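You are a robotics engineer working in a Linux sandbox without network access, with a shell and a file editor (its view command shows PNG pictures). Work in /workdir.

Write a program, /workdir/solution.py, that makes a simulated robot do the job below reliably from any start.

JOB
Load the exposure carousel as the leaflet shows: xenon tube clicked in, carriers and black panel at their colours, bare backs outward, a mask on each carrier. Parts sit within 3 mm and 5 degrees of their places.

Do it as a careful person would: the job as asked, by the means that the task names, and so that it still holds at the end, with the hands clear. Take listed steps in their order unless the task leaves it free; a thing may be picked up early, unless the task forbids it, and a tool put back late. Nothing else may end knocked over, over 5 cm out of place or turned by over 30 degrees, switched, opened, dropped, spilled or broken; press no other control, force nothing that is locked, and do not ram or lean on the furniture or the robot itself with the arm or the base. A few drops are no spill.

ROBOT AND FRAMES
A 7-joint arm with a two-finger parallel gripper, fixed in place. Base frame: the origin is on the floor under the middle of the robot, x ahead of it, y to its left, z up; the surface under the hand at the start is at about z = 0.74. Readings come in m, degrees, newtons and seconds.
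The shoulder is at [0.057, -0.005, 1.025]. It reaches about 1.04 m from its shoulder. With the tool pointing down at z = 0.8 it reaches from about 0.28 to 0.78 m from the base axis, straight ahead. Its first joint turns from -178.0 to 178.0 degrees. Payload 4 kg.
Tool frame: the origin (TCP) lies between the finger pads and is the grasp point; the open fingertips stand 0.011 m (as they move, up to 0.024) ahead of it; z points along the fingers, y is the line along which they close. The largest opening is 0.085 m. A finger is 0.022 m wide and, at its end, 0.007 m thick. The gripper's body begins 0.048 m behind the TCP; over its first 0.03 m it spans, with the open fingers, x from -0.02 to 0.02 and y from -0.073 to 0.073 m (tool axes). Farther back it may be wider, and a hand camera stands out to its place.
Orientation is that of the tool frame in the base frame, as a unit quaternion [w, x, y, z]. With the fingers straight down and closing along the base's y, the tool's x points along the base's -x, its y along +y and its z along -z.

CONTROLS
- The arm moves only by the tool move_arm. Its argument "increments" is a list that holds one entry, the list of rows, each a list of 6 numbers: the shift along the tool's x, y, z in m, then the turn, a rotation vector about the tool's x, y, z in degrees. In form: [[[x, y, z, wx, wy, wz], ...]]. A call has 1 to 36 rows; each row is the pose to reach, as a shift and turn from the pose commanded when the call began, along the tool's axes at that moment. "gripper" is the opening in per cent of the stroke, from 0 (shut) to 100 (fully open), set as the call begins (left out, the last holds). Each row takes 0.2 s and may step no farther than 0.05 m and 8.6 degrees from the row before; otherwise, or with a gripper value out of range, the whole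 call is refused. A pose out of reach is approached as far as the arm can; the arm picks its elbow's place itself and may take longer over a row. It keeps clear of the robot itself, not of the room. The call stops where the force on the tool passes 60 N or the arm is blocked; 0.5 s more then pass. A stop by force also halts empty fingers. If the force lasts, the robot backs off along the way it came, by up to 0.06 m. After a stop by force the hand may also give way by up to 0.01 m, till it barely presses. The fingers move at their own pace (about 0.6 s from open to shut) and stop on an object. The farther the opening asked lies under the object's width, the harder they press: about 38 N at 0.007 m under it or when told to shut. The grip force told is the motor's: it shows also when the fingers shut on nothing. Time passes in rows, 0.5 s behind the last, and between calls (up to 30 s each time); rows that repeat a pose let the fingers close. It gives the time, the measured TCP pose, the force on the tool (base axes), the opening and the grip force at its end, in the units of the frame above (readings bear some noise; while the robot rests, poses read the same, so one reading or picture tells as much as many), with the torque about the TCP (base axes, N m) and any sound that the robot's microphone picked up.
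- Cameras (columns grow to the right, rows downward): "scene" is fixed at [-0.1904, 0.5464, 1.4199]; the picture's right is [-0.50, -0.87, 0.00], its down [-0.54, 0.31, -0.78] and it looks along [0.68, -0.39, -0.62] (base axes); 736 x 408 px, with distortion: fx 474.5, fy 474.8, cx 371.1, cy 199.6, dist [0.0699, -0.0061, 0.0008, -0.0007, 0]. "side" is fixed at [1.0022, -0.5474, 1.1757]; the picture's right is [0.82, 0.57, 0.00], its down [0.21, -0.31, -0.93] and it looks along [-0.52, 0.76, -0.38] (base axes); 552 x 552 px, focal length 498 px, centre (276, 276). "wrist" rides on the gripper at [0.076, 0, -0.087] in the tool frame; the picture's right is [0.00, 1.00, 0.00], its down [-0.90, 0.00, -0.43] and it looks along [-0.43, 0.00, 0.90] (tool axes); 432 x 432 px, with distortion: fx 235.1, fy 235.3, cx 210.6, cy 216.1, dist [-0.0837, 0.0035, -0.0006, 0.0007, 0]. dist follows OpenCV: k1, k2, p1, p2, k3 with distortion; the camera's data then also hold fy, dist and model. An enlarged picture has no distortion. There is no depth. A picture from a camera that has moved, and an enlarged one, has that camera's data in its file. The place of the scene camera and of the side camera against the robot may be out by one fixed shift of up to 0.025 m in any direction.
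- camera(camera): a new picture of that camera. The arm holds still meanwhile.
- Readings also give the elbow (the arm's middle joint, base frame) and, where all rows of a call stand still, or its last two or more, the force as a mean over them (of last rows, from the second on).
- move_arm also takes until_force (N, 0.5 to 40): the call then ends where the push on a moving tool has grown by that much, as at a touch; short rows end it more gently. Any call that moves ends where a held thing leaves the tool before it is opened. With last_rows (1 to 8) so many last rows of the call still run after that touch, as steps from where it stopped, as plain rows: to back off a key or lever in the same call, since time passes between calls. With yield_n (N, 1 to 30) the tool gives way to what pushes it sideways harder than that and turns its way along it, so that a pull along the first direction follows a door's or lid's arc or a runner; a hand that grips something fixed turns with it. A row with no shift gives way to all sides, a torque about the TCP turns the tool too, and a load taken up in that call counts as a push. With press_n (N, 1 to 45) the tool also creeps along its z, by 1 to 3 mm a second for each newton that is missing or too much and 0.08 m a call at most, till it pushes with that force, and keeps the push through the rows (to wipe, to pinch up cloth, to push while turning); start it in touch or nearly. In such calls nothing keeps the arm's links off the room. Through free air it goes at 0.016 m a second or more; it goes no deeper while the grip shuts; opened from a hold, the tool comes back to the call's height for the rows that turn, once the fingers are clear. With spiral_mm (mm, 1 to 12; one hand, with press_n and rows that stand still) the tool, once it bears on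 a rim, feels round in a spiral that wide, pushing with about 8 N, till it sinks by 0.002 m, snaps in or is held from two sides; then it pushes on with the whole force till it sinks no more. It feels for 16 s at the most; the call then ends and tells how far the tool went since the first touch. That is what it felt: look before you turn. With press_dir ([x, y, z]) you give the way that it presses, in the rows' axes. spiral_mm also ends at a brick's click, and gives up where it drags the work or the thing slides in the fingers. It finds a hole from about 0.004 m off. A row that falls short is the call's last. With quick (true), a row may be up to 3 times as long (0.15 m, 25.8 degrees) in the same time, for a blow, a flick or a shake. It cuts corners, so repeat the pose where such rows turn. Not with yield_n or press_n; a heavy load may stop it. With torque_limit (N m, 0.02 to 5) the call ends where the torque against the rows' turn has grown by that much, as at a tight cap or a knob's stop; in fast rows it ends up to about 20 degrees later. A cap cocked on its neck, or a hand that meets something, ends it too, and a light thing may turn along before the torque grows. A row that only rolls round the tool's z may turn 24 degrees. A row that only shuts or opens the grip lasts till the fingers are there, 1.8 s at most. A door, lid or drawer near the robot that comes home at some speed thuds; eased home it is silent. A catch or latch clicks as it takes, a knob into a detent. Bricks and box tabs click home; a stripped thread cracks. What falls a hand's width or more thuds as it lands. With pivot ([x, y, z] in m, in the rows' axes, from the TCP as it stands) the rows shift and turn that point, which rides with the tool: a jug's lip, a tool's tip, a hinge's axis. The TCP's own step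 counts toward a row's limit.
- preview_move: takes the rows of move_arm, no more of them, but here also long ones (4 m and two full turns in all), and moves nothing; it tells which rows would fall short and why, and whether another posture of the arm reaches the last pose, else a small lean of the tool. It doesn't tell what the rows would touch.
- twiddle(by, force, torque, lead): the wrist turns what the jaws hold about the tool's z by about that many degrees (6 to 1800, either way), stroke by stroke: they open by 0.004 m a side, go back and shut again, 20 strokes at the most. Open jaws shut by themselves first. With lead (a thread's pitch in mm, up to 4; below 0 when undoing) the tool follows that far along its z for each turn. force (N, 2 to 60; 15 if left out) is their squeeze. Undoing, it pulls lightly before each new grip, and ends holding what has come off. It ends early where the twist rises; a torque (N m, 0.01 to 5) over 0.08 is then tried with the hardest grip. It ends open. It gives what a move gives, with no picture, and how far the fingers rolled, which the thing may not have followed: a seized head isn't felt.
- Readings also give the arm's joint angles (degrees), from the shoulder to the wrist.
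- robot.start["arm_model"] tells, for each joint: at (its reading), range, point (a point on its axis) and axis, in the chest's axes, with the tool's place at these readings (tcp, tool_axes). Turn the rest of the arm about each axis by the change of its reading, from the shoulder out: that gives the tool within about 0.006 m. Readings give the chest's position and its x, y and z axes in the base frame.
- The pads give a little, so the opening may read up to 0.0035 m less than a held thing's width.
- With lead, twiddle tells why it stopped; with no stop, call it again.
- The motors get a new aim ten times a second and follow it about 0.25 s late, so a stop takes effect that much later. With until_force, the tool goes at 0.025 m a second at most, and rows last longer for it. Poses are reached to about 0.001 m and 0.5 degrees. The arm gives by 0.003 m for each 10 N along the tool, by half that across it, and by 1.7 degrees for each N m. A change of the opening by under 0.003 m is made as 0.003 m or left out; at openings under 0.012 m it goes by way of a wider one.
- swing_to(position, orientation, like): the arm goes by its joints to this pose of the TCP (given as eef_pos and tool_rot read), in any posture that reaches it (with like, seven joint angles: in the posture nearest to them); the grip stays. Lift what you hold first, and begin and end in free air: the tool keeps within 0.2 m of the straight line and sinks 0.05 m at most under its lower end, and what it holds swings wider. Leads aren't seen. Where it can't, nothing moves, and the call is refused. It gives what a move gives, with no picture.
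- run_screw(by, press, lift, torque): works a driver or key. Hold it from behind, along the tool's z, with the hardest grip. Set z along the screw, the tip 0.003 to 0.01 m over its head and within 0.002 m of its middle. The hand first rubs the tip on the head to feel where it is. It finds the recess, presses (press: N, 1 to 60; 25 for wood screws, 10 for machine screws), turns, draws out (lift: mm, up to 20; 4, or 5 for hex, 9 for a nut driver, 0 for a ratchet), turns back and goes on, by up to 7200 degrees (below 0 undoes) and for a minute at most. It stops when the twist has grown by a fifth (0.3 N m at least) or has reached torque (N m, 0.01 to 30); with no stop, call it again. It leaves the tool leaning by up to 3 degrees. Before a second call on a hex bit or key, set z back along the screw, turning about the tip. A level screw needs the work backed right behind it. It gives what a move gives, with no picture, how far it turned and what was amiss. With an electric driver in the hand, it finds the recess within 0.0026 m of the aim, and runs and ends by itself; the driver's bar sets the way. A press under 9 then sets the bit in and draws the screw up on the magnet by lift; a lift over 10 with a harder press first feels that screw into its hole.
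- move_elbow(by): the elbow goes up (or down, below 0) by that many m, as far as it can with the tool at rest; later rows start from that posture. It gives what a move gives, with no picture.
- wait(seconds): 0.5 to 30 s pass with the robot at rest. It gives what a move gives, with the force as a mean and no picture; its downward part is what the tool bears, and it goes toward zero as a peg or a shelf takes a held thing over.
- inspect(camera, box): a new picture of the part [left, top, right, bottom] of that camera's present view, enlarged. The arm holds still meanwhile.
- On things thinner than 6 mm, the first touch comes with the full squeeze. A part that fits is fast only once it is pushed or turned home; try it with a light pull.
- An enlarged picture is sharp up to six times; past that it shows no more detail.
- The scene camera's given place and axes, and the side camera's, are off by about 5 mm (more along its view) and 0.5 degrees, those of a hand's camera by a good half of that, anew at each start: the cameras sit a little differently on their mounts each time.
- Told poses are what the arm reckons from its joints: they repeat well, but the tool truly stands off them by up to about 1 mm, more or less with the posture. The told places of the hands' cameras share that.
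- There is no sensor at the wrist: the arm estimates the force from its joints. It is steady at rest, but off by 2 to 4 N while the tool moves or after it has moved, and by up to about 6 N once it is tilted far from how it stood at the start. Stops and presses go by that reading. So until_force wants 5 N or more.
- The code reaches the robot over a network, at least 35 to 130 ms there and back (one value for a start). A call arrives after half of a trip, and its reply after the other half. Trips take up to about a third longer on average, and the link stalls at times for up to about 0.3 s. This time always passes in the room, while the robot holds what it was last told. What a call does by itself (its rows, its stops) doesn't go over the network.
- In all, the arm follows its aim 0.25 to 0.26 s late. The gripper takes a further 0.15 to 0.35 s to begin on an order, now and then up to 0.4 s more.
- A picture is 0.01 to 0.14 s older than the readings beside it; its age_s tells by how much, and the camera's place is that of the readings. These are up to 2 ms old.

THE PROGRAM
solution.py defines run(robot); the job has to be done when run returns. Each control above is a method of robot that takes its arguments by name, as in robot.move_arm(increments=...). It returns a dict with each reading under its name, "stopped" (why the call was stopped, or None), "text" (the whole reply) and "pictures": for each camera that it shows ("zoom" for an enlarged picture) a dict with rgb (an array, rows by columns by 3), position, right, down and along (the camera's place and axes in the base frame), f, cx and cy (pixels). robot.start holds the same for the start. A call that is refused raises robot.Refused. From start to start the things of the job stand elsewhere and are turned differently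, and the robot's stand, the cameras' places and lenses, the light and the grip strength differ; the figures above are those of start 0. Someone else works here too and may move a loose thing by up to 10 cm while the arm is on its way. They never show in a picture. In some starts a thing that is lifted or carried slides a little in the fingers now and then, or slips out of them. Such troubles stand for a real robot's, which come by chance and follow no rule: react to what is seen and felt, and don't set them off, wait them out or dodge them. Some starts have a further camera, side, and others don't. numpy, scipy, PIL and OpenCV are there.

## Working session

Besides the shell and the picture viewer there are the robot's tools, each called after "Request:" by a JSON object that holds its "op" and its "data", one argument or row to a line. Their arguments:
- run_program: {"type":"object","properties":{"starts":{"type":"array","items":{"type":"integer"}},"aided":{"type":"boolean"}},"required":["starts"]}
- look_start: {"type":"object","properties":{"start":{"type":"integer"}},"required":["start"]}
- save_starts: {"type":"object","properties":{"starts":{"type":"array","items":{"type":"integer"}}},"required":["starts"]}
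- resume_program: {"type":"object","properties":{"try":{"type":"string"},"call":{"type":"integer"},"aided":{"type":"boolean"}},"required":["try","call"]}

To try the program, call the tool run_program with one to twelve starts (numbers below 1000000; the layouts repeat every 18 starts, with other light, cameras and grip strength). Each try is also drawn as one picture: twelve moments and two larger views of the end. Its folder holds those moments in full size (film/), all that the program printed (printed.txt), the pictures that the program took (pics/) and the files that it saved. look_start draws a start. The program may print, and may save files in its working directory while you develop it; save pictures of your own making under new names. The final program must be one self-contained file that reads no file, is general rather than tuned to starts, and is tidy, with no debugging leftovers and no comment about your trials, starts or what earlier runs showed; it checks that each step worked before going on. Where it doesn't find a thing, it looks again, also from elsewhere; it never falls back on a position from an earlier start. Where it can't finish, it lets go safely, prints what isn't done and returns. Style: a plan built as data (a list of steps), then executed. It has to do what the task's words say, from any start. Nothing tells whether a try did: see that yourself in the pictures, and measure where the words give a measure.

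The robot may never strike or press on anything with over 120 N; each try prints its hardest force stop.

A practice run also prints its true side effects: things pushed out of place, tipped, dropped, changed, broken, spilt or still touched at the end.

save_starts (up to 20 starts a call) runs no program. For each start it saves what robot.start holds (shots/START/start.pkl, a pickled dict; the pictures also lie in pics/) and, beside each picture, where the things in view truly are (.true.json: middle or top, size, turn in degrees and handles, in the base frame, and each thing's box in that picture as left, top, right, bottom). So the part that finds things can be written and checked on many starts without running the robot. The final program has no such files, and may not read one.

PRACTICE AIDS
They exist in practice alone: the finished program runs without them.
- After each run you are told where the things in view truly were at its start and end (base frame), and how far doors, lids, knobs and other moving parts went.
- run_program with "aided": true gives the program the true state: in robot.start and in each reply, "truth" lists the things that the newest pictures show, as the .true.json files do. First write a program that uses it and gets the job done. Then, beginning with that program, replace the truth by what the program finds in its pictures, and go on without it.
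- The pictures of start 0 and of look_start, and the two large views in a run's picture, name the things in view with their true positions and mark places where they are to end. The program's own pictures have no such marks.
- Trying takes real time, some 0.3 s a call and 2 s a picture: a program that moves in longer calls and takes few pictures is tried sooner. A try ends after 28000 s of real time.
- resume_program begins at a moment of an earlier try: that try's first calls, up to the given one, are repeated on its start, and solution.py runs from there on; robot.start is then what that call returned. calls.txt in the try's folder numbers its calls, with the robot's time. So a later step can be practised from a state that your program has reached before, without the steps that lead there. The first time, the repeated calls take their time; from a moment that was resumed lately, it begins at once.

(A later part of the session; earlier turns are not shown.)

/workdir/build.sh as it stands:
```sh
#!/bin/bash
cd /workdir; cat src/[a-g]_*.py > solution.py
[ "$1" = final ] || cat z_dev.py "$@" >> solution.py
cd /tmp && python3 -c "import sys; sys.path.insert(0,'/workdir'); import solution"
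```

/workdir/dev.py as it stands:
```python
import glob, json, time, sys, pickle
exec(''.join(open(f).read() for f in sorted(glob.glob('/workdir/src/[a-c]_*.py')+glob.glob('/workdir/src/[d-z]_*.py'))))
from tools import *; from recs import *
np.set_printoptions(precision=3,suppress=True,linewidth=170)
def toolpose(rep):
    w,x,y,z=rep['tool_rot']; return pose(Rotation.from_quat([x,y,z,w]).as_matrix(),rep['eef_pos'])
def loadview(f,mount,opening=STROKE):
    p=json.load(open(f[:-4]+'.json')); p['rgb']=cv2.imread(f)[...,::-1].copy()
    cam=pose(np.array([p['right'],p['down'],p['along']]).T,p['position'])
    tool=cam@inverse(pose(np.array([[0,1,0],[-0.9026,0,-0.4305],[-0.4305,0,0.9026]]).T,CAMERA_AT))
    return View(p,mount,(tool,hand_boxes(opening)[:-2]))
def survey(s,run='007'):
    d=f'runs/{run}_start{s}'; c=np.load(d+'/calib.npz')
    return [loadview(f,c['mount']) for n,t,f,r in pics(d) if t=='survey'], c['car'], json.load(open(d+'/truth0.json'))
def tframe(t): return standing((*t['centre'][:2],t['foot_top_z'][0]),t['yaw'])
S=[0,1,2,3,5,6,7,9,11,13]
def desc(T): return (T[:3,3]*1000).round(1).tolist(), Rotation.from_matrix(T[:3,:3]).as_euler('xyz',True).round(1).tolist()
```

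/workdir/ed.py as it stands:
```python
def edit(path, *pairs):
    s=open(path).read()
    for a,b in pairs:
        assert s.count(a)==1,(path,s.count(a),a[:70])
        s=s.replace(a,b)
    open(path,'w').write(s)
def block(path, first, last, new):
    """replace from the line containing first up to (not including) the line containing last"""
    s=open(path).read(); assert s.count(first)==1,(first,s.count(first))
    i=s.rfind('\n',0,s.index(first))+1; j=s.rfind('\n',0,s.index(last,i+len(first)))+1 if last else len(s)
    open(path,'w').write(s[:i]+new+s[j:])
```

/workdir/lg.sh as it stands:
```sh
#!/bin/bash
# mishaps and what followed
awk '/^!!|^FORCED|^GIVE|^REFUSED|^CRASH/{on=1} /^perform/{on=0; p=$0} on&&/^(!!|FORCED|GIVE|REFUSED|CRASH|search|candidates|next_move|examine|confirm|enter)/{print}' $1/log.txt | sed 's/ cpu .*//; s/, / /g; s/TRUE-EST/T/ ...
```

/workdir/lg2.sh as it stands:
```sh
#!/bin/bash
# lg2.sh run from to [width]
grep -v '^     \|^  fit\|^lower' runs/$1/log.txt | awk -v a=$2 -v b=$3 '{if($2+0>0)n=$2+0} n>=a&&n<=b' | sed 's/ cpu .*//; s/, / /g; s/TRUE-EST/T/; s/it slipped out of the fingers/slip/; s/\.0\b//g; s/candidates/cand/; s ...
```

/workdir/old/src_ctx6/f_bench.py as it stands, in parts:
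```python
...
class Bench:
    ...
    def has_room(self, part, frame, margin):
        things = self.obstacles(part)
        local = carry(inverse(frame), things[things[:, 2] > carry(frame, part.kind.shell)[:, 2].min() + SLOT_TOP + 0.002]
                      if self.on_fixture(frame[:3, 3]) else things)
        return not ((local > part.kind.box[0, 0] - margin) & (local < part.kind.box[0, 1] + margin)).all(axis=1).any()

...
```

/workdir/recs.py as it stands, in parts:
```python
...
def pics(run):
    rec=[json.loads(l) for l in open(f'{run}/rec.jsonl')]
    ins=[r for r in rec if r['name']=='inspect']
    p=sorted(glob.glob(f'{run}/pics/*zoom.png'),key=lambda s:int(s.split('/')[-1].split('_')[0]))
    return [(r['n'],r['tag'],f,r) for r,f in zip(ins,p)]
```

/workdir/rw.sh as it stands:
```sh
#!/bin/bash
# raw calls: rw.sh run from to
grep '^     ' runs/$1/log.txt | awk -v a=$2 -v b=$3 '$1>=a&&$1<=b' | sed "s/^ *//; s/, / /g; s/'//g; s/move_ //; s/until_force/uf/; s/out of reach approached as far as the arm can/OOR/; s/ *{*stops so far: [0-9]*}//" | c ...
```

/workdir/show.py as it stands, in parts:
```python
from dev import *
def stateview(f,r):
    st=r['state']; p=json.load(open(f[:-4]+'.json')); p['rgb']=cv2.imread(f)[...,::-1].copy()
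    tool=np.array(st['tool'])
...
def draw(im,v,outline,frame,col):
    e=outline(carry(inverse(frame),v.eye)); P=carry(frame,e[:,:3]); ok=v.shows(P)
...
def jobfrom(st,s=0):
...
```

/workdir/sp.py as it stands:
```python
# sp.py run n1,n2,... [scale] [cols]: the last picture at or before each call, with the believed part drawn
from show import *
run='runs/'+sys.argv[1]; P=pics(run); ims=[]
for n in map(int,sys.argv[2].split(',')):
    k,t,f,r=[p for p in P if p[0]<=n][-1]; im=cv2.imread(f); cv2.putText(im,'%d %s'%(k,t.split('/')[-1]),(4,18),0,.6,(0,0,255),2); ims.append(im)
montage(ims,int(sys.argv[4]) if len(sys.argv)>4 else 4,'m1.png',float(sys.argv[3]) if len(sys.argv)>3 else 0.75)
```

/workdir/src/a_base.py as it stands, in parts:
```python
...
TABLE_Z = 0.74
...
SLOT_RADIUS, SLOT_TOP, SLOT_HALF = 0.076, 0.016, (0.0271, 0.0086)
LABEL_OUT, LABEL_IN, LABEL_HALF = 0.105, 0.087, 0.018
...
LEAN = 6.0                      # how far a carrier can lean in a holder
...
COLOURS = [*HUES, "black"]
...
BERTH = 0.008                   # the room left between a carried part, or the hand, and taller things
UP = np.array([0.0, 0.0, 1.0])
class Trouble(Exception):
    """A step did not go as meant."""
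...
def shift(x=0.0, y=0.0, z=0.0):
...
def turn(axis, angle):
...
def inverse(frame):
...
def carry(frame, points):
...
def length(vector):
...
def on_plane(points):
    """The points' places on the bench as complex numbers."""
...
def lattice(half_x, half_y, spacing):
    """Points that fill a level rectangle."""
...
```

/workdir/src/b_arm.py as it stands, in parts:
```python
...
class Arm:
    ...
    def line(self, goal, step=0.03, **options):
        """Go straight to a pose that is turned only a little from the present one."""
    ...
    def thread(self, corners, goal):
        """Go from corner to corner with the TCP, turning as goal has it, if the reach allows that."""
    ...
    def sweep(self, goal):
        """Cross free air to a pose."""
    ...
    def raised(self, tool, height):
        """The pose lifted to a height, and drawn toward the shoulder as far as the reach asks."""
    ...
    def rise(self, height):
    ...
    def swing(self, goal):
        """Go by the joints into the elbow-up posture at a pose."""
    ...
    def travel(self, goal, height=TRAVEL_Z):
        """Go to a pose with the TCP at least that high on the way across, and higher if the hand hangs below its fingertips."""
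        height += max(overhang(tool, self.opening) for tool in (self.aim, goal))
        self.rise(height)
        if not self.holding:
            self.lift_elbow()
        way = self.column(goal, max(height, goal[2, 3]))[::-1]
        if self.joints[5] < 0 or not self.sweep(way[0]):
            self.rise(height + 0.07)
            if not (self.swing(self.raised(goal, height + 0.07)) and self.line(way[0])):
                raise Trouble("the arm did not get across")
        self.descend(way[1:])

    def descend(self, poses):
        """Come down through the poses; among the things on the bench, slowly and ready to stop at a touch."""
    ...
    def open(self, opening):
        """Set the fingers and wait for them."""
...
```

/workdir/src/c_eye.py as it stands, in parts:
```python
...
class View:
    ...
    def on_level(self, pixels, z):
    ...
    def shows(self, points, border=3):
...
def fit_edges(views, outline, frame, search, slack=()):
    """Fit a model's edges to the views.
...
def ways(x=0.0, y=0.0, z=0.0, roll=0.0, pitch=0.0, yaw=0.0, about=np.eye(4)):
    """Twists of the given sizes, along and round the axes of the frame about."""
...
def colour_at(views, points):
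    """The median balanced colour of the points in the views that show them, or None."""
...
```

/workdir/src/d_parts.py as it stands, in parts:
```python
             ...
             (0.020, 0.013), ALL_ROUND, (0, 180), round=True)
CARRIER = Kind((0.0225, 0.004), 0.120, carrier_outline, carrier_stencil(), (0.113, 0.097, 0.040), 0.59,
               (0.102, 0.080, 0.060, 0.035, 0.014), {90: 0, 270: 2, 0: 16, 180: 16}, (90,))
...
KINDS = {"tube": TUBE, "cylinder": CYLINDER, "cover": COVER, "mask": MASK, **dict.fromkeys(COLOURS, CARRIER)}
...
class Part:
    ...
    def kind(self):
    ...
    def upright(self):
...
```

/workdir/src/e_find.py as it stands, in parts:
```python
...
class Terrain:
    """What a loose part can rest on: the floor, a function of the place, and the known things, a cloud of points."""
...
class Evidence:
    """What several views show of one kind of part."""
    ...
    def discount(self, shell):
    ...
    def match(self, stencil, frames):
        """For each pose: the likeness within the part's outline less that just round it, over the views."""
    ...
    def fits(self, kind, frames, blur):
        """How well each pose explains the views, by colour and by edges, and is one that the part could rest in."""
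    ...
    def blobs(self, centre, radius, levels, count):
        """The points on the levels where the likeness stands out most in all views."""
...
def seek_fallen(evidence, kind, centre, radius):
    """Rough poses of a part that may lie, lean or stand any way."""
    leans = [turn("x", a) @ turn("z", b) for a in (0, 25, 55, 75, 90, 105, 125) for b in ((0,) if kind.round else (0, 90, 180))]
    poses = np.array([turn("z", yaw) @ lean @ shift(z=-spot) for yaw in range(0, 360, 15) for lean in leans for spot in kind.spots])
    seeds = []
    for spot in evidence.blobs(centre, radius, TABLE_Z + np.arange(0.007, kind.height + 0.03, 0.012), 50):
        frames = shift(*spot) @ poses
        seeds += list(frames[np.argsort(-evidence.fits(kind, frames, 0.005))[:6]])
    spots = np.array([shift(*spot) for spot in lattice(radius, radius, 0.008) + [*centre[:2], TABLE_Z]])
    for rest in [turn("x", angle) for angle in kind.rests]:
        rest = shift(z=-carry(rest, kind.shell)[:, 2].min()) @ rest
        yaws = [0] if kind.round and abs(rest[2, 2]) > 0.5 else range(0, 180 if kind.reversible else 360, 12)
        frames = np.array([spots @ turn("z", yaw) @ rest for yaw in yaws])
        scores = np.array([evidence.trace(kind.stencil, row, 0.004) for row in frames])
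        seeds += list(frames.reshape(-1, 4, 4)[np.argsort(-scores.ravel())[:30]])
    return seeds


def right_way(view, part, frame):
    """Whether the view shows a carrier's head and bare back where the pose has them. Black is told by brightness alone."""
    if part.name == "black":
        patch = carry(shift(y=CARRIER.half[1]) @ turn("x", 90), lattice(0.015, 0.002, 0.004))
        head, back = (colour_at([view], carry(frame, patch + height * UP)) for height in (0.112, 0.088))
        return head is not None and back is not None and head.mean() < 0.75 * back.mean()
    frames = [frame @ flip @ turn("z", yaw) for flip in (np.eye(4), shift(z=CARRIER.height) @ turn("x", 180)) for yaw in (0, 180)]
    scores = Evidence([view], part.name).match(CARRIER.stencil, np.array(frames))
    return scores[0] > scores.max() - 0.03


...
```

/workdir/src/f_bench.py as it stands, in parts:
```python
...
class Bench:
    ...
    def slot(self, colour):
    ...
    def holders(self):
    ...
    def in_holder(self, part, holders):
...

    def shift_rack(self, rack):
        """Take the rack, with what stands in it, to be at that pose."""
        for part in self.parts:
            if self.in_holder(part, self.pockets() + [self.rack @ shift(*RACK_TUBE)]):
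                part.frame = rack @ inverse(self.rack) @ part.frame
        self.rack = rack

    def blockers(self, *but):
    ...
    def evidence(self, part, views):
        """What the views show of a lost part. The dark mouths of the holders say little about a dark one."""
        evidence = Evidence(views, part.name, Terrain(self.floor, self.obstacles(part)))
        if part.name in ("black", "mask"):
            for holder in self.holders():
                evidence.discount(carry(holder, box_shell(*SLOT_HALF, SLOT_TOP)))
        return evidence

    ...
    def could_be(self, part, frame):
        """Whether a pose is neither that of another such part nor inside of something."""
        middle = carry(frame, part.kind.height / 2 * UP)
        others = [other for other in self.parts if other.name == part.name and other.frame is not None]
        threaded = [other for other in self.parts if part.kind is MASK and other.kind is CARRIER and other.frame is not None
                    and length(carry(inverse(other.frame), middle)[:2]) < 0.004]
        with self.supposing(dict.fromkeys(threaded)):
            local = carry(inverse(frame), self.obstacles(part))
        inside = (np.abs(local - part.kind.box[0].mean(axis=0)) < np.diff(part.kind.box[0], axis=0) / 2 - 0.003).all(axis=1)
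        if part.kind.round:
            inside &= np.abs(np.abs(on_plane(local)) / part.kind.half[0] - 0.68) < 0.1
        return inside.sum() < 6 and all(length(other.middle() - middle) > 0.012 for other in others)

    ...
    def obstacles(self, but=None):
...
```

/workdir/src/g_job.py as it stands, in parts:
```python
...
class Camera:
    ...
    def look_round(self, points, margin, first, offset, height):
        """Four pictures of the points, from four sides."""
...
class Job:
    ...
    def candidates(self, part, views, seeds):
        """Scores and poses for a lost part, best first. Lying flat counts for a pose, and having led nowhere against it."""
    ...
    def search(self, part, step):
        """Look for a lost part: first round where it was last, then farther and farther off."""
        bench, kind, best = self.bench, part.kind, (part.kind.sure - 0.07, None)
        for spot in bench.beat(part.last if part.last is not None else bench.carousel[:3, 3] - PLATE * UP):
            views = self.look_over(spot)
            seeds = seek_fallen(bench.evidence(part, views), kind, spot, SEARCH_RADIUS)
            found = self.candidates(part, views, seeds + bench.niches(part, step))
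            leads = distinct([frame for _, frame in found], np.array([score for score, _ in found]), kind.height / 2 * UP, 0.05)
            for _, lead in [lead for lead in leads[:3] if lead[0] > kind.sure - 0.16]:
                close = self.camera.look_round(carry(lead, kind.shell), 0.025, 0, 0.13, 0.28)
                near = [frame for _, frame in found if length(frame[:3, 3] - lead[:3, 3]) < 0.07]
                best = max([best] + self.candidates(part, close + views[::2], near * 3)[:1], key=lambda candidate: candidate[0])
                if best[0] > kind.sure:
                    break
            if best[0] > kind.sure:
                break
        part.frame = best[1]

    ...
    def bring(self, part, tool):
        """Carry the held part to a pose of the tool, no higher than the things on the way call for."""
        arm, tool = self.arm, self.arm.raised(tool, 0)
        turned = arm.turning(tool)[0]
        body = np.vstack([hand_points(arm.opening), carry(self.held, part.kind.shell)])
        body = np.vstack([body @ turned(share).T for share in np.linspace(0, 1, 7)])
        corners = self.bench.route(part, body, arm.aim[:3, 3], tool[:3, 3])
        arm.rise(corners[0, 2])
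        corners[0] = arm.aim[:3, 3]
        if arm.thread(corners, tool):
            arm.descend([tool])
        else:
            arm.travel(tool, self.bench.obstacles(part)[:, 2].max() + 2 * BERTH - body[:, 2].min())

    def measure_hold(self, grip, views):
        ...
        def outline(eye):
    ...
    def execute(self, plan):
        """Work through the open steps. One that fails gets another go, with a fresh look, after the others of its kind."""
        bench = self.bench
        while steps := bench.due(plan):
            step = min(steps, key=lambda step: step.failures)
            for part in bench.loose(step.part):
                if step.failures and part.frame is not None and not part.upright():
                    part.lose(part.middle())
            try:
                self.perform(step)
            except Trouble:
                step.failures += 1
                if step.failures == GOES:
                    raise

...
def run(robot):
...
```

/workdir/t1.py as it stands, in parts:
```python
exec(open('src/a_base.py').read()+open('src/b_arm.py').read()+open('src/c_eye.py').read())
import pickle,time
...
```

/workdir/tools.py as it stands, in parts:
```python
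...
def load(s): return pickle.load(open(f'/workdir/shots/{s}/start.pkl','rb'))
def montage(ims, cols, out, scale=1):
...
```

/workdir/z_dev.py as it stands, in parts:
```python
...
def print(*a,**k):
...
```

```bash
cd /workdir; python3 - <<'E'
from ed import *
edit('src/e_find.py',
('''for a in (0, 25, 55, 75, 90, 105, 125) for b in''','''for a in (0, 18, 36, 55, 75, 90, 105, 125) for b in'''),
('''    seeds = []
    for spot in evidence.blobs(centre, radius, TABLE_Z + np.arange(0.007, kind.height + 0.03, 0.012), 50):
        frames = shift(*spot) @ poses
        seeds += list(frames[np.argsort(-evidence.fits(kind, frames, 0.005))[:6]])
''','''    seeds, blobs = [], evidence.blobs(centre, radius, TABLE_Z + np.arange(0.007, kind.height + 0.03, 0.012), 50)
    for blob in blobs:
        frames = shift(*blob) @ poses
        seeds += list(frames[np.argsort(-evidence.fits(kind, frames, 0.005))[:max(6, 150 // len(blobs))]])
'''))
edit('src/d_parts.py',("(0.113, 0.097, 0.040), 0.59","(0.113, 0.097, 0.078, 0.060, 0.040), 0.59"))
edit('src/f_bench.py',
('''        """What the views show of a lost part. The dark mouths of the holders say little about a dark one."""
        evidence = Evidence(views, part.name, Terrain(self.floor, self.obstacles(part)))
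''','''        """What the views show of a lost part. Its label says little about it, and so do the mouths of the holders if it is dark."""
        evidence = Evidence(views, part.name, Terrain(self.floor, self.obstacles(part)))
        if part.name in COLOURS:
            label = shift(y=(LABEL_IN + LABEL_OUT) / 2 - SLOT_RADIUS)
            evidence.discount(carry(self.slot(part.name) @ label, lattice(LABEL_HALF, (LABEL_OUT - LABEL_IN) / 2, 0.01)))
'''),
('''            local = carry(inverse(frame), self.obstacles(part))
        inside =''','''            things = self.obstacles(part)
        things = things[np.abs(on_plane(things - middle)) < 0.07]
        local = carry(inverse(frame), np.vstack([things - depth * UP for depth in np.arange(0, 0.008, 0.002)]))
        inside ='''),
('''        return inside.sum() < 6 and''','''        return inside.sum() < 12 and'''))
E
export OMP_NUM_THREADS=1 OPENBLAS_NUM_THREADS=1; timeout 570 python3 t50.py s_new.pkl carrier s_old.pkl > o1.txt 2>&1 &
sleep 575; cat o1.txt
```

```text
119 mean 0.729 cpu 7.8 far: [('012_6', 265, 'gre', 0.24, 313), ('012_7', 411, 'pur', 0.72, 13), ('012_7', 482, 'ora', 0.7, 36), ('012_7', 577, 'blu', 0.57, 62), ('012_9', 484, 'pur', 0.72, 11), ('013_10', 790, 'bla', 0.47, 97), ('013_12', 437, 'pur', 0.5, 74), ('013_12', 871, 'bla', 0.5, 260), ('013_12', 899, 'bla', 0.52, 83), ('013_12', 1093, 'bla', 0.53, 311), ('013_12', 1129, 'bla', 0.45, 90), ('013_12', 1201, 'bla', 0.59, 224), ('013_8', 553, 'pur', 0.66, 7)]
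changed: [('012_1', 404, 'red', 0.52, 0.75, -1, -1), ('012_7', 274, 'blu', 0.57, 0.62, 14, 1), ('012_7', 577, 'blu', 0.52, 0.57, 61, 62), ('013_10', 305, 'blu', 0.6, 0.86, -1, -1), ('013_10', 376, 'blu', 0.52, 0.73, 2, 3), ('013_10', 790, 'bla', 0.6, 0.47, 380, 97), ('013_12', 899, 'bla', 0.59, 0.52, 202, 83), ('013_8', 345, 'yel', 0.48, 0.74, 65, 1), ('013_8', 373, 'yel', 0.54, 0.73, 70, 1), ('016_123', 589, 'red', 0.53, 0, -1, -1), ('016_123', 723, 'red', 0.53, 0.29, -1, -1), ('016_123', 824, 'red', 0.53, 0.26, -1, -1)]
```

```bash
cd /workdir; cat > t51.py <<'E'
from t21 import *
R=pickle.load(open(sys.argv[1],'rb'))
print([(r[0],r[1],r[2][:3],round(r[3],2),round(r[5])) for r in R if r[3]<0.62 or r[0]=='016_123'])
ims=[]
for r in R:
    if '%s:%d'%(r[0],r[1]) in sys.argv[2:]:
        L=pics('runs/%s_start%s'%tuple(r[0].split('_'))); i=[k for k,p in enumerate(L) if p[0]==r[1]][0]
        for n,t,f,q in L[i:i+4]:
            im=cv2.imread(f); draw(im,stateview(f,q)[0],KINDS[r[2]].contour,r[4],(0,0,255)); cv2.putText(im,'%s:%d %s'%r[:3],(5,20),0,0.7,(0,0,255),2); ims.append(im)
if ims: montage(ims,4,'m1.png',0.7)
E
python3 t51.py s_new.pkl 012_7:482 012_7:577 013_12:437 012_7:411
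```

```text
[('012_1', 741, 'bla', 0.54, -1), ('012_6', 265, 'gre', 0.24, 313), ('012_7', 577, 'blu', 0.57, 62), ('013_0', 775, 'bla', 0.61, 1), ('013_10', 721, 'bla', 0.6, 1), ('013_10', 790, 'bla', 0.47, 97), ('013_12', 437, 'pur', 0.5, 74), ('013_12', 871, 'bla', 0.5, 260), ('013_12', 899, 'bla', 0.52, 83), ('013_12', 1093, 'bla', 0.53, 311), ('013_12', 1129, 'bla', 0.45, 90), ('013_12', 1201, 'bla', 0.59, 224), ('013_5', 877, 'bla', 0.54, 3), ('013_8', 275, 'blu', 0.62, 1), ('016_123', 214, 'yel', 0.79, -1), ('016_123', 492, 'yel', 0.79, -1), ('016_123', 589, 'red', 0, -1), ('016_123', 672, 'ora', 0.81, -1), ('016_123', 723, 'red', 0.29, -1), ('016_123', 824, 'red', 0.26, -1)]
```

View /workdir/m1.png

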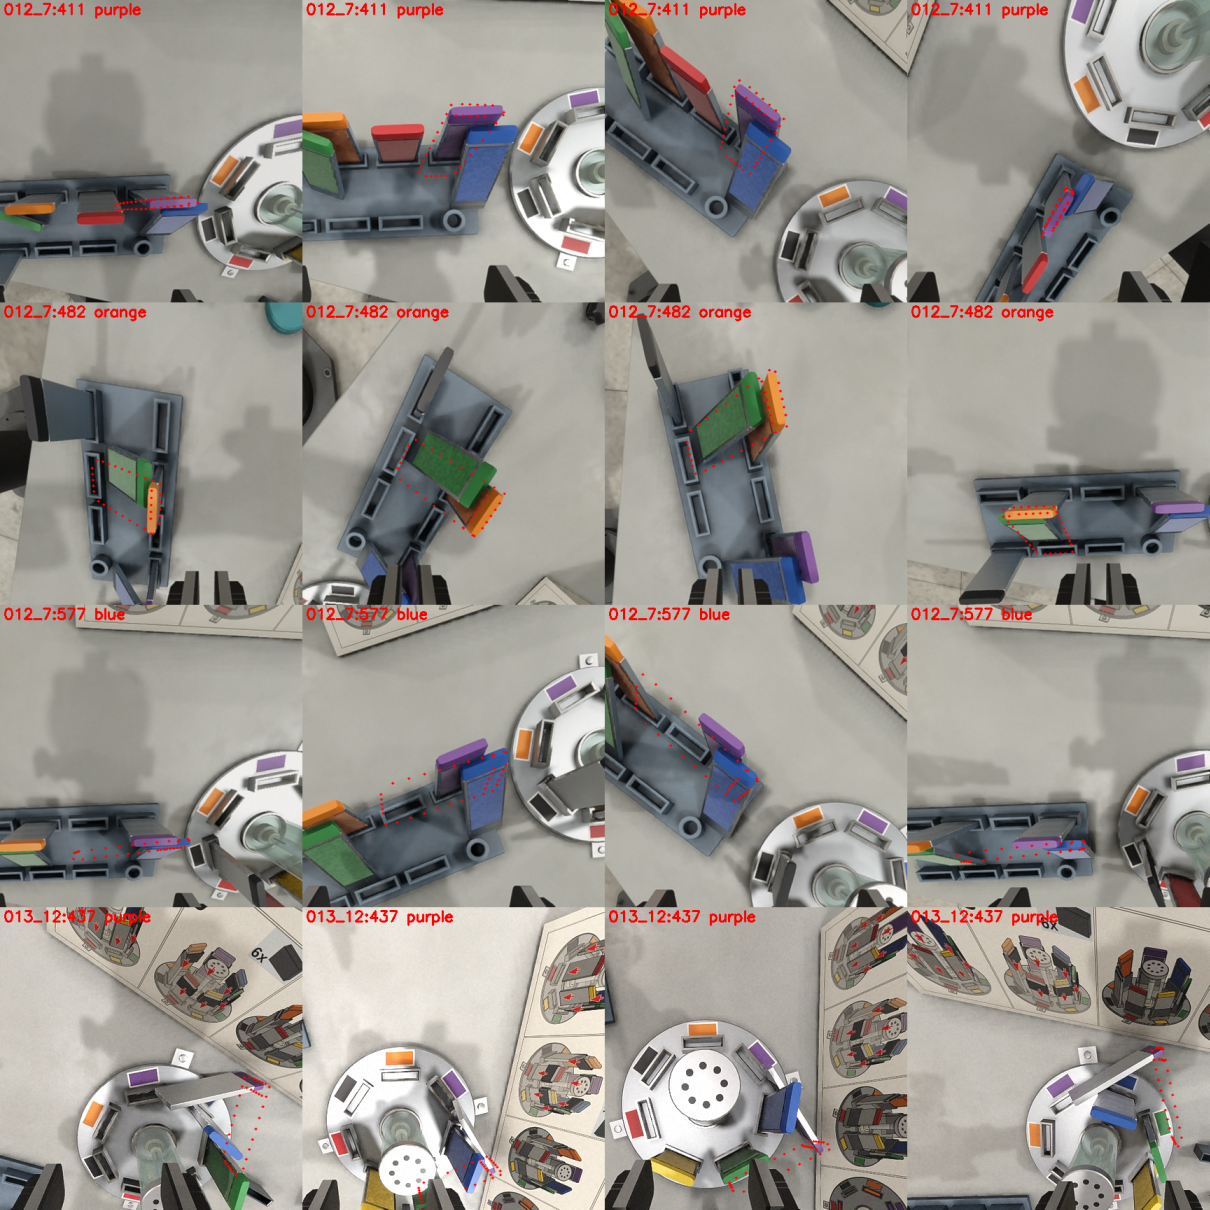

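```bash
cd /workdir; cat > t52.py <<'E'
from show import *
from multiprocessing import Pool
def one(v,B,c):
    seat=B.slot(c); p=[p for p in B.parts if p.name==c][0]
    v.blockers=[v.hand]+B.blockers(p); o=lambda e:(lambda x:x[x[:,2]>0.019])(CARRIER.outline(e))
    g,s=fit_edges([v],o,seat,ways(0.003, 0.001, roll=LEAN + 1),ways(z=0.0005))
    if c=='black':
        patch = carry(shift(y=CARRIER.half[1]) @ turn("x", 90), lattice(0.015, 0.002, 0.004))
        h,b=(colour_at([v], carry(g, patch + height * UP)) for height in (0.112, 0.088))
        x=(9,9) if h is None or b is None else (h.mean(),h.mean()/b.mean())
    else:
        frames = [g @ flip @ turn("z", yaw) for flip in (np.eye(4), shift(z=CARRIER.height) @ turn("x", 180)) for yaw in (0, 180)]
        sc=Evidence([v], c).match(CARRIER.stencil, np.array(frames)); x=(sc[0],sc[0]-sc[1:].max())
    return round(float(s),2),round(float(x[0]),2),round(float(x[1]),2)
def work(run):
    R=[]
    for n,t,f,r in pics(run):
        if not t.endswith('confirm'): continue
        J=jobfrom(r['state']); B=J.bench; v=stateview(f,r)[0]; a=t.split('>')[0]
        if a in COLOURS: R.append((a,'/t/' in t,*one(v,B,a),run[14:],n))
        elif t.startswith('review'):
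            h=v.on_level(np.array(v.rgb.shape[:2])/2,TABLE_Z+0.09); c=min(COLOURS,key=lambda c:length(B.slot(c)[:2,3]-h[:2]))
            if v.shows(carry(B.slot(c),CARRIER.shell)).all() and length(B.carousel[:2,3]-h[:2])>0.04: R.append((c,2,*one(v,B,c),run[14:],n))
    return R
if __name__=='__main__':
    with Pool(2) as p: R=sum(p.map(work,sorted(glob.glob('runs/016_*'))),[])
    for black in (0,1):
        for k in (1,2):
            X=[r for r in R if (r[0]=='black')==black and r[1]==k]
            print('black' if black else 'hue',k,len(X),*[np.percentile([x[i] for x in X],[0,5,50,95,100]).round(2) for i in (2,3,4)])
    print([r for r in R if r[1]==0])
E
export OMP_NUM_THREADS=1; python3 t52.py; grep -h "fit.*confirm" runs/016_*/log.txt | awk '{print $4}' | sort -n | awk '{a[NR]=$1} END{print NR,a[1],a[20],a[30],a[40],a[60],a[int(NR/2)]}'; for s in runs/016_*; do awk '/^confirm/{ if ($5=="False" || $6=="LEANS") printf "%s:%s:%s%s ",$2,$4,$5,$6}' $s/log.txt; echo -n "| "; done
```

```text
hue 1 74 [0.58 0.64 0.71 0.78 0.84] [0.46 0.47 0.5  0.5  0.5 ] [0.25 0.27 0.31 0.31 0.31]
hue 2 70 [0.61 0.65 0.77 0.81 0.84] [0.42 0.44 0.47 0.5  0.5 ] [0.19 0.22 0.27 0.31 0.32]
black 1 12 [0.7  0.71 0.74 0.77 0.78] [0.26 0.27 0.32 0.36 0.36] [0.3  0.3  0.34 0.36 0.37]
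black 2 11 [0.71 0.72 0.73 0.75 0.76] [0.23 0.25 0.31 0.34 0.34] [0.3  0.3  0.34 0.37 0.37]
[('black', False, 0.17, 0.91, 0.63, '118', 358), ('black', False, 0.26, 0.86, 0.72, '118', 361), ('blue', False, 0.24, 0.0, 0.0, '120', 343), ('blue', False, 0.21, 0.0, 0.0, '120', 345), ('yellow', False, 0.21, 0.0, 0.0, '123', 210), ('yellow', False, 0.21, 0.0, 0.0, '123', 212), ('yellow', False, 0.19, 0.0, 0.0, '123', 487), ('yellow', False, 0.19, 0.0, 0.0, '123', 490), ('red', False, 0.27, 0.0, 0.0, '123', 574), ('red', False, 0.36, 0.0, 0.0, '123', 576), ('red', False, 0.16, 0.0, 0.0, '123', 585), ('red', False, 0.21, 0.0, 0.0, '123', 587), ('orange', False, 0.26, 0.0, 0.0, '123', 668), ('orange', False, 0.28, 0.0, 0.0, '123', 670), ('red', False, 0.14, 0.0, 0.0, '123', 719), ('red', False, 0.22, 0.0, 0.0, '123', 721), ('red', False, 0.26, 0.0, 0.0, '123', 809), ('red', False, 0.33, 0.0, 0.0, '123', 811), ('red', False, 0.22, 0.0, 0.0, '123', 820), ('red', False, 0.23, 0.0, 0.0, '123', 822)]
473 0.14 0.24 0.26 0.38 0.43 0.72
| 227:yellow:TrueLEANS | 221:yellow:TrueLEANS 416:orange:TrueLEANS | 566:mask:Falsecpu | | | 361:black:Falsecpu | 417:mask:Falsecpu | 93:cylinder:Falsecpu 230:cover:Falsecpu 345:blue:Falsecpu | | 456:mask:Falsecpu | 212:yellow:Falsecpu 490:yellow:Falsecpu 576:red:TrueLEANS 587:red:Falsecpu 670:orange:Falsecpu 721:red:Falsecpu 811:red:TrueLEANS 822:red:Falsecpu | 
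```

```bash
cd /workdir; python3 - <<'E'
from ed import *
edit('src/e_find.py',
('''head.mean() < 0.75 * back.mean()''','''head.mean() < min(0.6, 0.7 * back.mean())'''),
('''    return scores[0] > scores.max() - 0.03
''','''    return scores[0] > max(0.2, *scores[1:])
'''))
edit('src/g_job.py',
('''                close = self.camera.look_round(carry(lead, kind.shell), 0.025, 0, 0.13, 0.28)
                near = [frame for _, frame in found if length(frame[:3, 3] - lead[:3, 3]) < 0.07]
                best = max([best] + self.candidates(part, close + views[::2], near * 3)[:1], key=lambda candidate: candidate[0])
''','''                close = self.camera.look_round(carry(lead, kind.shell), 0.025, 0, 0.13, 0.28)
                seeds = [frame for _, frame in found if length(frame[:3, 3] - lead[:3, 3]) < 0.07] * 3
                seeds += seek_fallen(bench.evidence(part, close), kind, carry(lead, kind.pivot), 0.05)
                best = max([best] + self.candidates(part, close + views[::2], seeds)[:1], key=lambda candidate: candidate[0])
'''),
('''                if step.failures and part.frame is not None and not part.upright():
''','''                if step.failures and bench.fallen(part):
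'''),
('''        if arm.thread(corners, tool):
            arm.descend([tool])
        else:
            arm.travel(tool, self.bench.obstacles(part)[:, 2].max() + 2 * BERTH - body[:, 2].min())
''','''        if not self.bench.unsettled(part) and arm.thread(corners, tool):
            arm.descend([tool])
        else:
            arm.travel(tool, self.bench.obstacles(part)[:, 2].max() + 2 * BERTH - body[:, 2].min())
'''))
edit('src/f_bench.py',
('''    def shift_rack(self, rack):''','''    def fallen(self, part):
        return part.frame is not None and not (part.upright() or self.in_holder(part, self.holders()))

    def unsettled(self, but):
        """Whether some tall part is lost or has fallen, so that it may stand where it is not expected."""
        return any(part is not but and part.kind.height > 0.05 and (part.frame is None or self.fallen(part)) for part in self.parts)

    def shift_rack(self, rack):'''))
E
./build.sh; ./lg2.sh 016_start118 340 400 150; ./rw.sh 016_start118 350 360 230; grep -n REFUSED runs/016_*/log.txt | cut -c1-300
```

```text
enter 348 -> True
confirm 353 -> orange True  
perform 353 ===== black to the black slot
mv 353 -> black cost 0.8+2.7 spot 0.102 side 90 tilt 8 slant 8/8 open 0.061 rel 0 final from [118.1 451.7 750]
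REFUSED 357 swing_to it found no way there; nothing moved
!! 356 black>black/t/examine the arm did not get across
confirm 361 -> black False  
REFUSED 364 swing_to it found no way there; nothing moved
REFUSED 366 swing_to it found no way there; nothing moved
look_over 376 -> ([224.9 454.3 750] [0 0 -20.6]) []
cand 376 -> 4 [(0.64 [117 451 810] 0) (0.64 [117 451 810] 0) (0.64 [117 451 810] 0)]
cand 384 -> 6 [(0.68 [117 451 810] 0) (0.68 [117 451 810] 0) (0.68 [117 451 810] 0)]
search 384 -> black ([117.7 451.6 750] [-0 0 -21]) 
mv 384 -> black cost 16+0 spot 0.102 side 0 tilt 0 slant 0/0 open 0.024 rel 0 final from [117.7 451.6 750]
examine 390 -> 
350 3  457.0 [0.4729 0.3644 0.9311] [-0.8 0.0 -2.3] 0.0522 0.0 [-125 -41 -149 73 -20 71 98] 
351 0 {by: 0.2} 458.2 [0.473 0.3646 0.9309] [-0.5 1.2 -0.9] 0.0522 0.1 [-128 -40 -156 73 -16 70 95] {OOR: row 1}
352 1  459.0 [0.4743 0.3597 0.9334] [-0.9 0.2 -0.6] 0.0522 0.1 [-129 -39 -156 73 -16 71 94] 
354 1 {gripper: 100.0} 460.7 [0.4745 0.3596 0.9336] [-1.5 0.1 -0.9] 0.0851 0.0 [-129 -39 -156 73 -16 71 94] 
355 11  463.8 [0.1597 0.3925 0.9331] [0.8 0.6 -2.3] 0.0847 0.0 [-91 -25 -156 98 -10 64 15] {OOR: "row 10 (row 10: the arm would meet the robots body; short b"}
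356 3  465.0 [0.1599 0.3927 1.0003] [0.2 0.7 -1.8] 0.0847 0.1 [-91 -21 -157 91 -8 75 13] 
357 7  467.9 [0.3545 0.2432 0.9324] [0.1 -0.7 -0.9] 0.0847 0.1 [-115 -21 -142 107 -15 57 60] 
359 0 {by: 0.2} 469.5 [0.3547 0.2431 0.9325] [0.4 0.0 -0.6] 0.0847 0.1 [-126 -19 -157 108 -9 55 53] {OOR: row 1}
360 5  471.9 [0.4241 0.1948 0.9324] [-1.3 -0.1 -1.1] 0.0847 0.1 [-140 -22 -160 102 -9 57 104] 
runs/016_start118/log.txt:457:REFUSED 357 swing_to it found no way there; nothing moved
runs/016_start118/log.txt:467:REFUSED 364 swing_to it found no way there; nothing moved
runs/016_start118/log.txt:470:REFUSED 366 swing_to it found no way there; nothing moved
```

```bash
cd /workdir; python3 - <<'E'
import glob,json
for run in sorted(glob.glob('runs/01[56]_*')):
    out=[];prev=None
    for l in open(run+'/rec.jsonl'):
        r=json.loads(l); j=r['rep'].get('joint angles')
        if not j: continue
        s=(j[1]<0,j[3]<0,j[5]<0)
        if s!=prev and (prev is not None or any(s)): out.append('%d%s%s'%(r['n'],r['name'][5:6] if r['name']!='swing_to' else 'S',''.join('FEW'[i] for i in range(3) if s[i]) or '.'))
        prev=s
    print(run[14:],*out[:14],end=' | ')
E
echo; ./rw.sh 016_start118 361 392 200 | cut -c1-190
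```

```text
100 1aF 4a. 30aF 32a. 34aF 36a. 38aF 40a. 42aF 44a. | 101 2aF 5a. 30aF 32a. 34aF 36a. 38aF 40a. 42aF 44a. | 102 2aF 4a. 31aF 33a. 35aF 37a. 39aF 41a. 43aF 45a. 47aF 49a. 51aF 53a. | 103 2aF 4a. 29aF 31a. 33aF 35a. 37aF 39a. 41aF 43a. | 104 1aF 3a. 30aF 33a. 35aF 37a. 39aF 41a. 43aF 48a. | 105 1aF 3a. 28aF 31a. 33aF 35a. 37aF 39a. 41aF 47a. 49aF 51a. 53aF 55a. | 106 1aF 4a. 29aF 32a. 34aF 36a. 38aF 40a. 42aF 44a. | 107 2aF 5a. 33aF 35a. 37aF 39a. 41aF 43a. 45aF 47a. | 108 1aF 4a. 29aF 31a. 33aF 35a. 37aF 39a. 41aF 43a. 768aF 773a. 779aF 783a. | 109 2aF 5a. 32aF 34a. 36aF 38a. 40aF 42a. 44aF 46a. | 110 1aF 4a. 30aF 32a. 34aF 36a. 38aF 40a. 42aF 44a. | 111 2aF 5a. 30aF 33a. 35aF 37a. 39aF 41a. 43aF 45a. | 112 1aF 3a. 30aF 32a. 34aF 36a. 38aF 40a. 42aF 44a. | 113 2aF 5a. 30aF 33a. 35aF 37a. 39aF 41a. 43aF 48a. | 114 1aF 4a. 29aF 31a. 33aF 35a. 37aF 39a. 41aF 43a. | 115 2aF 4a. 33aF 35a. 37aF 39a. 41aF 43a. 45aF 47a. 571aF 574a. 581aF 583a. | 116 3aF 6a. 33aF 35a. 37aF 39a. 41aF 43a. 45aF 47a. | 117 2aF 4a. 30aF 32a. 34aF 36a. 38aF 40a. 42aF 44a. | 118 1eF 2a. 5aF 33a. 35aF 37a. 39aF 41a. 44aF 46a. 49aF 370S. | 119 2aF 5a. 34aF 36a. 38aF 40a. 42aF 44a. 46aF 48a. | 120 2aF 4a. 30aF 32a. 34aF 36a. 38aF 40a. 42aF 44a. 155aF 158a. 350aF 352a. | 121 1aF 3a. 28aF 31a. 33aF 35a. 37aF 39a. 41aF 46a. | 122 2aF 5a. 32aF 35a. 37aF 39a. 41aF 43a. 45aF 47a. | 123 2aF 4a. 31aF 33a. 35aF 37a. 39aF 41a. 43aF 45a. 323aF 328a. 350aF 353a. | 
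362 12  475.4 [0.0714 0.4378 0.9883] [1.1 -0.7 -1.9] 0.0847 0.2 [-91 -21 -175 92 -2 68 -1] {OOR: "row 12 (row 12: the arm would meet the robots body; short b"}
363 1  476.1 [0.0717 0.4374 1.0003] [0.2 -0.4 -2.0] 0.0851 0.1 [-91 -20 -175 90 -2 70 -1] 
364 3  477.4 [0.0706 0.4507 0.995] [0.1 -1.0 -0.6] 0.0851 0.0 [-92 -22 -176 89 -2 69 11] {OOR: "row 3 (row 3: the arm would meet the robots body; short by "}
365 1  478.2 [0.0706 0.4501 1.0005] [-1.7 0.0 -2.7] 0.0847 0.0 [-92 -22 -176 88 -2 70 11] 
366 9  480.8 [0.1289 0.5046 0.9929] [-0.6 -1.9 0.1] 0.0847 0.1 [-89 -31 -160 76 -10 75 88] 
368 4  482.3 [0.1129 0.3864 0.9928] [0.5 -0.2 -0.4] 0.0851 0.1 [-91 -15 -167 100 -4 66 85] {OOR: "row 4 (row 4: the arm would meet the robots body; short by "}
369 1  483.1 [0.1137 0.3871 0.9997] [0.0 0.9 -1.5] 0.0847 0.1 [-93 -14 -170 99 -2 67 84] 
370 swing 0  494.6 [0.1106 0.3643 1.0] [0.1 -0.1 -1.4] 0.0851 0.0 [79 11 -3 103 0 66 78] 
371 1  495.4 [0.1104 0.3642 0.9927] [0.0 0.2 0.1] 0.0847 0.2 [79 12 -3 104 0 65 78] 
373 8  497.8 [0.2054 0.35 0.9697] [-0.3 -1.5 0.7] 0.0847 0.1 [51 14 4 111 -29 60 109] 
375 13  501.2 [0.1584 0.4469 0.9935] [1.7 -0.6 0.0] 0.0847 0.0 [90 23 18 88 -7 70 -11] 
377 4  511.4 [0.0754 0.532 0.9329] [-0.1 -0.3 0.5] 0.0851 0.0 [101 36 22 79 -13 68 -38] 
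379 8  514.2 [0.0021 0.3937 0.9334] [0.1 0.1 -0.8] 0.0851 0.0 [92 20 -9 105 4 55 -2] 
381 11  517.2 [0.177 0.3222 0.9334] [-0.9 -0.5 -1.2] 0.0847 0.0 [52 14 -21 114 6 53 103] 
383 18  521.6 [0.1887 0.386 0.9331] [-0.7 -1.0 -1.0] 0.0847 0.0 [78 20 9 104 -4 56 -27] 
385 1 {gripper: 100.0} 526.2 [0.1885 0.386 0.9333] [-0.8 -1.2 -0.8] 0.0847 0.1 [78 20 9 104 -4 56 -27] 
386 8  528.4 [0.0675 0.4709 0.9301] [0.6 -0.5 -1.8] 0.0847 0.0 [96 28 11 92 -6 61 -105] 
388 2  529.5 [0.1176 0.4506 0.9298] [-1.0 0.1 -0.6] 0.0847 0.0 [90 26 11 95 -6 59 -98] 
389 1 {uf: 15} 530.8 [0.118 0.4505 0.9127] [-0.7 -0.2 -0.3] 0.0847 0.0 [90 28 11 97 -6 56 -98] 
391 1 {gripper: 28.2} 532.6 [0.1179 0.4506 0.9129] [-0.7 -0.1 -0.2] 0.0234 0.0 [90 28 11 97 -6 56 -98] 
392 1 {uf: 15} 533.8 [0.1177 0.4506 0.8983] [-0.6 -0.3 0.7] 0.0234 0.0 [90 29 10 98 -6 54 -98] 
```

```bash
cd /workdir; python3 - <<'E'
import glob,json
for run in sorted(glob.glob('runs/01[3-6]_*')):
    J=[(r['n'],r['rep']['joint angles']) for r in map(json.loads,open(run+'/rec.jsonl')) if r['rep'].get('joint angles')]
    big=[n for n,j in J if abs(j[2])>90]
    print(run[5:8]+'_'+run[14:],round(max(abs(j[2]) for n,j in J)),len(big) or '',end=' | ')
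E
echo; ./rw.sh 016_start118 1 12 160; python3 -c "
import json
r=json.loads(open('/workdir/runs/016_start118/rec.jsonl').readline()); print(r['name'],r['kw'])"; head -3 runs/016_start118/calls.txt | cut -c1-200
```

```text
013_0 130 6 | 013_10 120 3 | 013_12 91 1 | 013_14 94 1 | 013_2 61  | 013_3 66  | 013_5 55  | 013_8 61  | 014_5 51  | 015_100 48  | 015_101 39  | 015_102 52  | 015_103 48  | 015_104 60  | 015_105 52  | 015_106 48  | 015_107 60  | 015_108 73  | 015_109 45  | 015_110 44  | 015_111 47  | 016_112 51  | 016_113 44  | 016_114 46  | 016_115 65  | 016_116 39  | 016_117 49  | 016_118 176 304 | 016_119 48  | 016_120 61  | 016_121 53  | 016_122 55  | 016_123 80  | 
1 0 {by: 0.2} 3.1 [0.4434 -0.0583 1.0569] [0.0 0.6 -0.9] 0.0851 0.2 [-168 -13 -150 91 -6 78 -161] {OOR: row 1}
2 20  8.1 [0.3388 0.0603 1.1052] [0.4 -0.2 -1.4] 0.0851 0.1 [-135 3 -145 98 2 85 -52] 
3 10  10.7 [0.4037 0.1798 1.1296] [-1.1 -0.8 -2.6] 0.0851 0.1 [-123 8 -151 103 4 59 -1] 
5 18  15.4 [0.514 0.3601 0.9328] [0.9 0.0 -1.4] 0.0851 0.1 [-125 -47 -139 65 -29 78 -104] 
6 wait 0 {seconds: 0.5} 16.5 [0.5136 0.3602 0.9335] [0.3 -0.2 -1.1] 0.0851 0.0 [-125 -46 -139 65 -29 78 -104] 
8 0 {by: 0.2} 18.6 [0.5136 0.3601 0.9337] [-0.6 0.3 -0.8] 0.0851 0.0 [-140 -42 -171 66 -6 73 -118] {OOR: row 1}
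9 4  20.0 [0.5681 0.2836 1.0428] [-0.5 0.8 -1.8] 0.0851 0.0 [-140 -42 -147 49 -22 94 -102] 
10 wait 0 {seconds: 0.5} 21.1 [0.5681 0.283 1.0434] [-0.5 0.3 -0.7] 0.0851 0.1 [-140 -42 -147 49 -22 94 -102] 
12 14  24.7 [0.4551 0.3111 0.9301] [0.1 0.4 -3.4] 0.0851 0.1 [-110 -27 -148 103 7 37 -54] 
move_elbow {'by': 0.2}
1 3.1 s move_elbow
2 8.1 s move_arm
3 10.7 s move_arm
```

```bash
cd /workdir; python3 - <<'E'
from ed import *
edit('src/b_arm.py',
('''        if self.joints[5] < 0 or not self.sweep(way[0]):
            self.rise(height + 0.07)
            if not (self.swing(self.raised(goal, height + 0.07)) and self.line(way[0])):
                raise Trouble("the arm did not get across")
''','''        flipped = self.joints[5] < 0 or (abs(self.joints[2]) > 110 and not self.holding)
        if flipped or not self.sweep(way[0]):
            self.rise(height + 0.07)
            swung = self.swing(self.raised(goal, height + 0.07))
            if not ((swung or flipped) and self.sweep(way[0])):
                raise Trouble("the arm did not get across")
'''))
E
./build.sh; ./lg.sh runs/016_start120 160 | grep -v ^cand; for s in 115 119 122; do ./lg.sh runs/016_start$s 160 | grep -v '^cand\|^enter\|^exam'; done; cat x_hook.py x_drops.py
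```

```text
!! 88 cylinder>centre/t/put slip
confirm 93 -> cylinder False  
search 193 -> cylinder ([536.9 -21.1 865.0] [180.0 0.0 167.6]) 
next_move 193 -> cylinder cost 0.0+12.0 spot 0.109 side -120 tilt 0 slant 0/0 open 0.07 rel 0.0 final from [536.9 -21.1 865.0]
examine 199 -> 
enter 214 -> True
confirm 219 -> cylinder True  
!! 225 cover>centre/t/examine it is not where it was seen
confirm 230 -> cover False  
search 246 -> cover ([557.7 136.5 740.0] [0.0 -0.0 -144.9]) 
next_move 246 -> cover cost 0.0+0.2 spot 0.02 side 180 tilt 0 slant 0/0 open 0.072 rel 0.0 final from [557.7 136.5 740.0]
examine 252 -> 
enter 283 -> True
confirm 287 -> cover True  
!! 339 blue>blue/t/put slip
confirm 345 -> blue False  
search 361 -> blue ([211.1 348.1 750.0] [0.0 0.0 -47.8]) 
next_move 361 -> blue cost 4.0+2.6 spot 0.102 side 90 tilt 0 slant 0/0 open 0.052 rel 0.0 final from [211.1 348.1 750.0]
examine 367 -> 
enter 388 -> True
confirm 392 -> blue True  
!! 561 mask>purple/t/put slip
confirm 566 -> mask False  
search 584 -> mask ([391.7 182.5 740.0] [0.0 -0.0 -52.8]) 
next_move 584 -> mask cost 0.0+5.9 spot 0.028 side 0 tilt 0 slant 0/0 open 0.0292 rel 0.036 final from [391.7 182.5 740.0]
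confirm 615 -> mask True  
confirm 617 -> red True  
confirm 619 -> mask True  
confirm 621 -> yellow True  
confirm 623 -> mask True  
confirm 625 -> green True  
confirm 627 -> mask True  
confirm 629 -> cover True  
confirm 631 -> blue True  
confirm 633 -> mask True  
confirm 635 -> purple True  
confirm 637 -> mask True  
confirm 639 -> orange True  
confirm 641 -> mask True  
confirm 643 -> black True  
!! 412 mask>red/t/put slip
confirm 417 -> mask False  
search 434 -> mask ([493.3 138.0 778.0] [-180.0 -0.0 132.0]) 
next_move 434 -> mask cost 2.3+7.5 spot 0.028 side 180 tilt 23 slant 23/23 open 0.0292 rel 0.042 final from [493.3 138.0 778.0]
confirm 468 -> mask True  
!! 451 mask>orange/t/put slip
confirm 456 -> mask False  
search 472 -> mask ([499.3 271.5 740.0] [0.0 0.0 -7.3]) 
next_move 472 -> mask cost 4.3+8.8 spot 0.028 side 90 tilt 23 slant 23/23 open 0.0662 rel 0.024 final from [499.3 271.5 740.0]
confirm 509 -> mask True  

DROP={'at':None}
_rr=Arm.run_rows
def _run_rows(self,poses,**o):
    if self.holding and DROP['at'] is not None and not o:
        prev=self.aim
        for i,p in enumerate(poses):
            DROP['at']-=length(p[:3,3]-prev[:3,3]); prev=p
            if DROP['at']<0:
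                DROP['at']=None; log('FORCED DROP',desc(p)[0])
                if i>1: _rr(self,poses[:i-1])
                return _rr(self,poses[max(i-1,0):i+3],gripper=100*(self.opening+0.005)/STROKE)
    return _rr(self,poses,**o)
Arm.run_rows=_run_rows

CHANCE={'tube':0.6,'cylinder':0.5,'cover':0.5,'mask':0.5}
_pick=Job.pick
def _p(self,grip):
    DROP['at']=None; _pick(self,grip)
    if 'rng' not in ST: ST['rng']=np.random.default_rng(int(abs(self.bench.carousel[0,3])*1e6))
    if not getattr(grip.part,'dropped',0) and ST['rng'].random()<CHANCE.get(grip.part.name,0.6): DROP['at']=ST['rng'].uniform(0.04,0.26)
    grip.part.dropped=1
Job.pick=_p
_aim=Job.take_aim
def _a(self,m): DROP['at']=None; return _aim(self,m)
Job.take_aim=_a
_beat=Bench.beat
Bench.beat=lambda self,f:_beat(self,f)[:3]
_ex=Job.execute
def _e(self,plan):
    while True:
        try: return _ex(self,plan)
        except Trouble as e:
            bad=max(plan,key=lambda s:s.failures); log('GIVE UP',bad,e); print('GIVE UP',bad,e)
            plan[:]=[s for s in plan if s is not bad and not (s.part=='mask' and s.slot==bad.part) and not (s.part=='cover' and bad.part=='cylinder')]
Job.execute=_e
```

```bash
cd /workdir; ./lg.sh runs/016_start120 120 | grep ^cand | head -13; python3 sp.py 016_start120 95,97,99,101,103,105,107,109 0.7 4
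```

```text
candidates 101 -> 4 [(0.54 [537 -21 802] 179) (0.54 [537 -21 802] 179) (0.54 [537 -21 802] 179)]
candidates 109 -> 6 [(0.54 [537 -21 802] 179) (0.54 [537 -21 802] 179) (0.54 [537 -21 802] 179)]
candidates 117 -> 4 [(0.55 [537 -21 802] 0) (0.55 [537 -21 802] 179) (0.55 [537 -21 802] 0)]
candidates 125 -> 6 [(0.54 [536 -21 802] 179) (0.54 [537 -21 802] 0) (0.54 [537 -21 802] 0)]
candidates 134 -> 4 [(0.31 [737 261 766] 90) (0.31 [737 261 766] 90) (0.31 [737 261 766] 90)]
candidates 142 -> 4 [(0.17 [688 86 828] 179)]
candidates 150 -> 4 [(0.24 [742 308 808] 164) (0.24 [742 309 808] 159) (0.23 [742 309 809] 20)]
candidates 159 -> 4 [(0.28 [467 135 819] 170) (0.27 [459 131 802] 0) (0.27 [465 135 809] 172)]
candidates 168 -> 4 [(0.28 [658 438 807] 3) (0.27 [657 436 804] 176) (0.27 [656 438 802] 179)]
candidates 176 -> 4 [(0.22 [463 360 833] 168) (0.22 [462 361 833] 10) (0.21 [466 360 833] 166)]
candidates 185 -> 4 [(0.22 [173 449 776] 90) (0.22 [172 449 776] 89) (0.2 [172 449 777] 92)]
candidates 193 -> 4 [(0.32 [117 810 802] 0) (0.31 [117 810 802] 0) (0.3 [115 814 803] 5)]
candidates 238 -> 4 [(0.87 [558 136 750] 0) (0.86 [557 136 750] 0) (0.84 [557 136 751] 3)]
```

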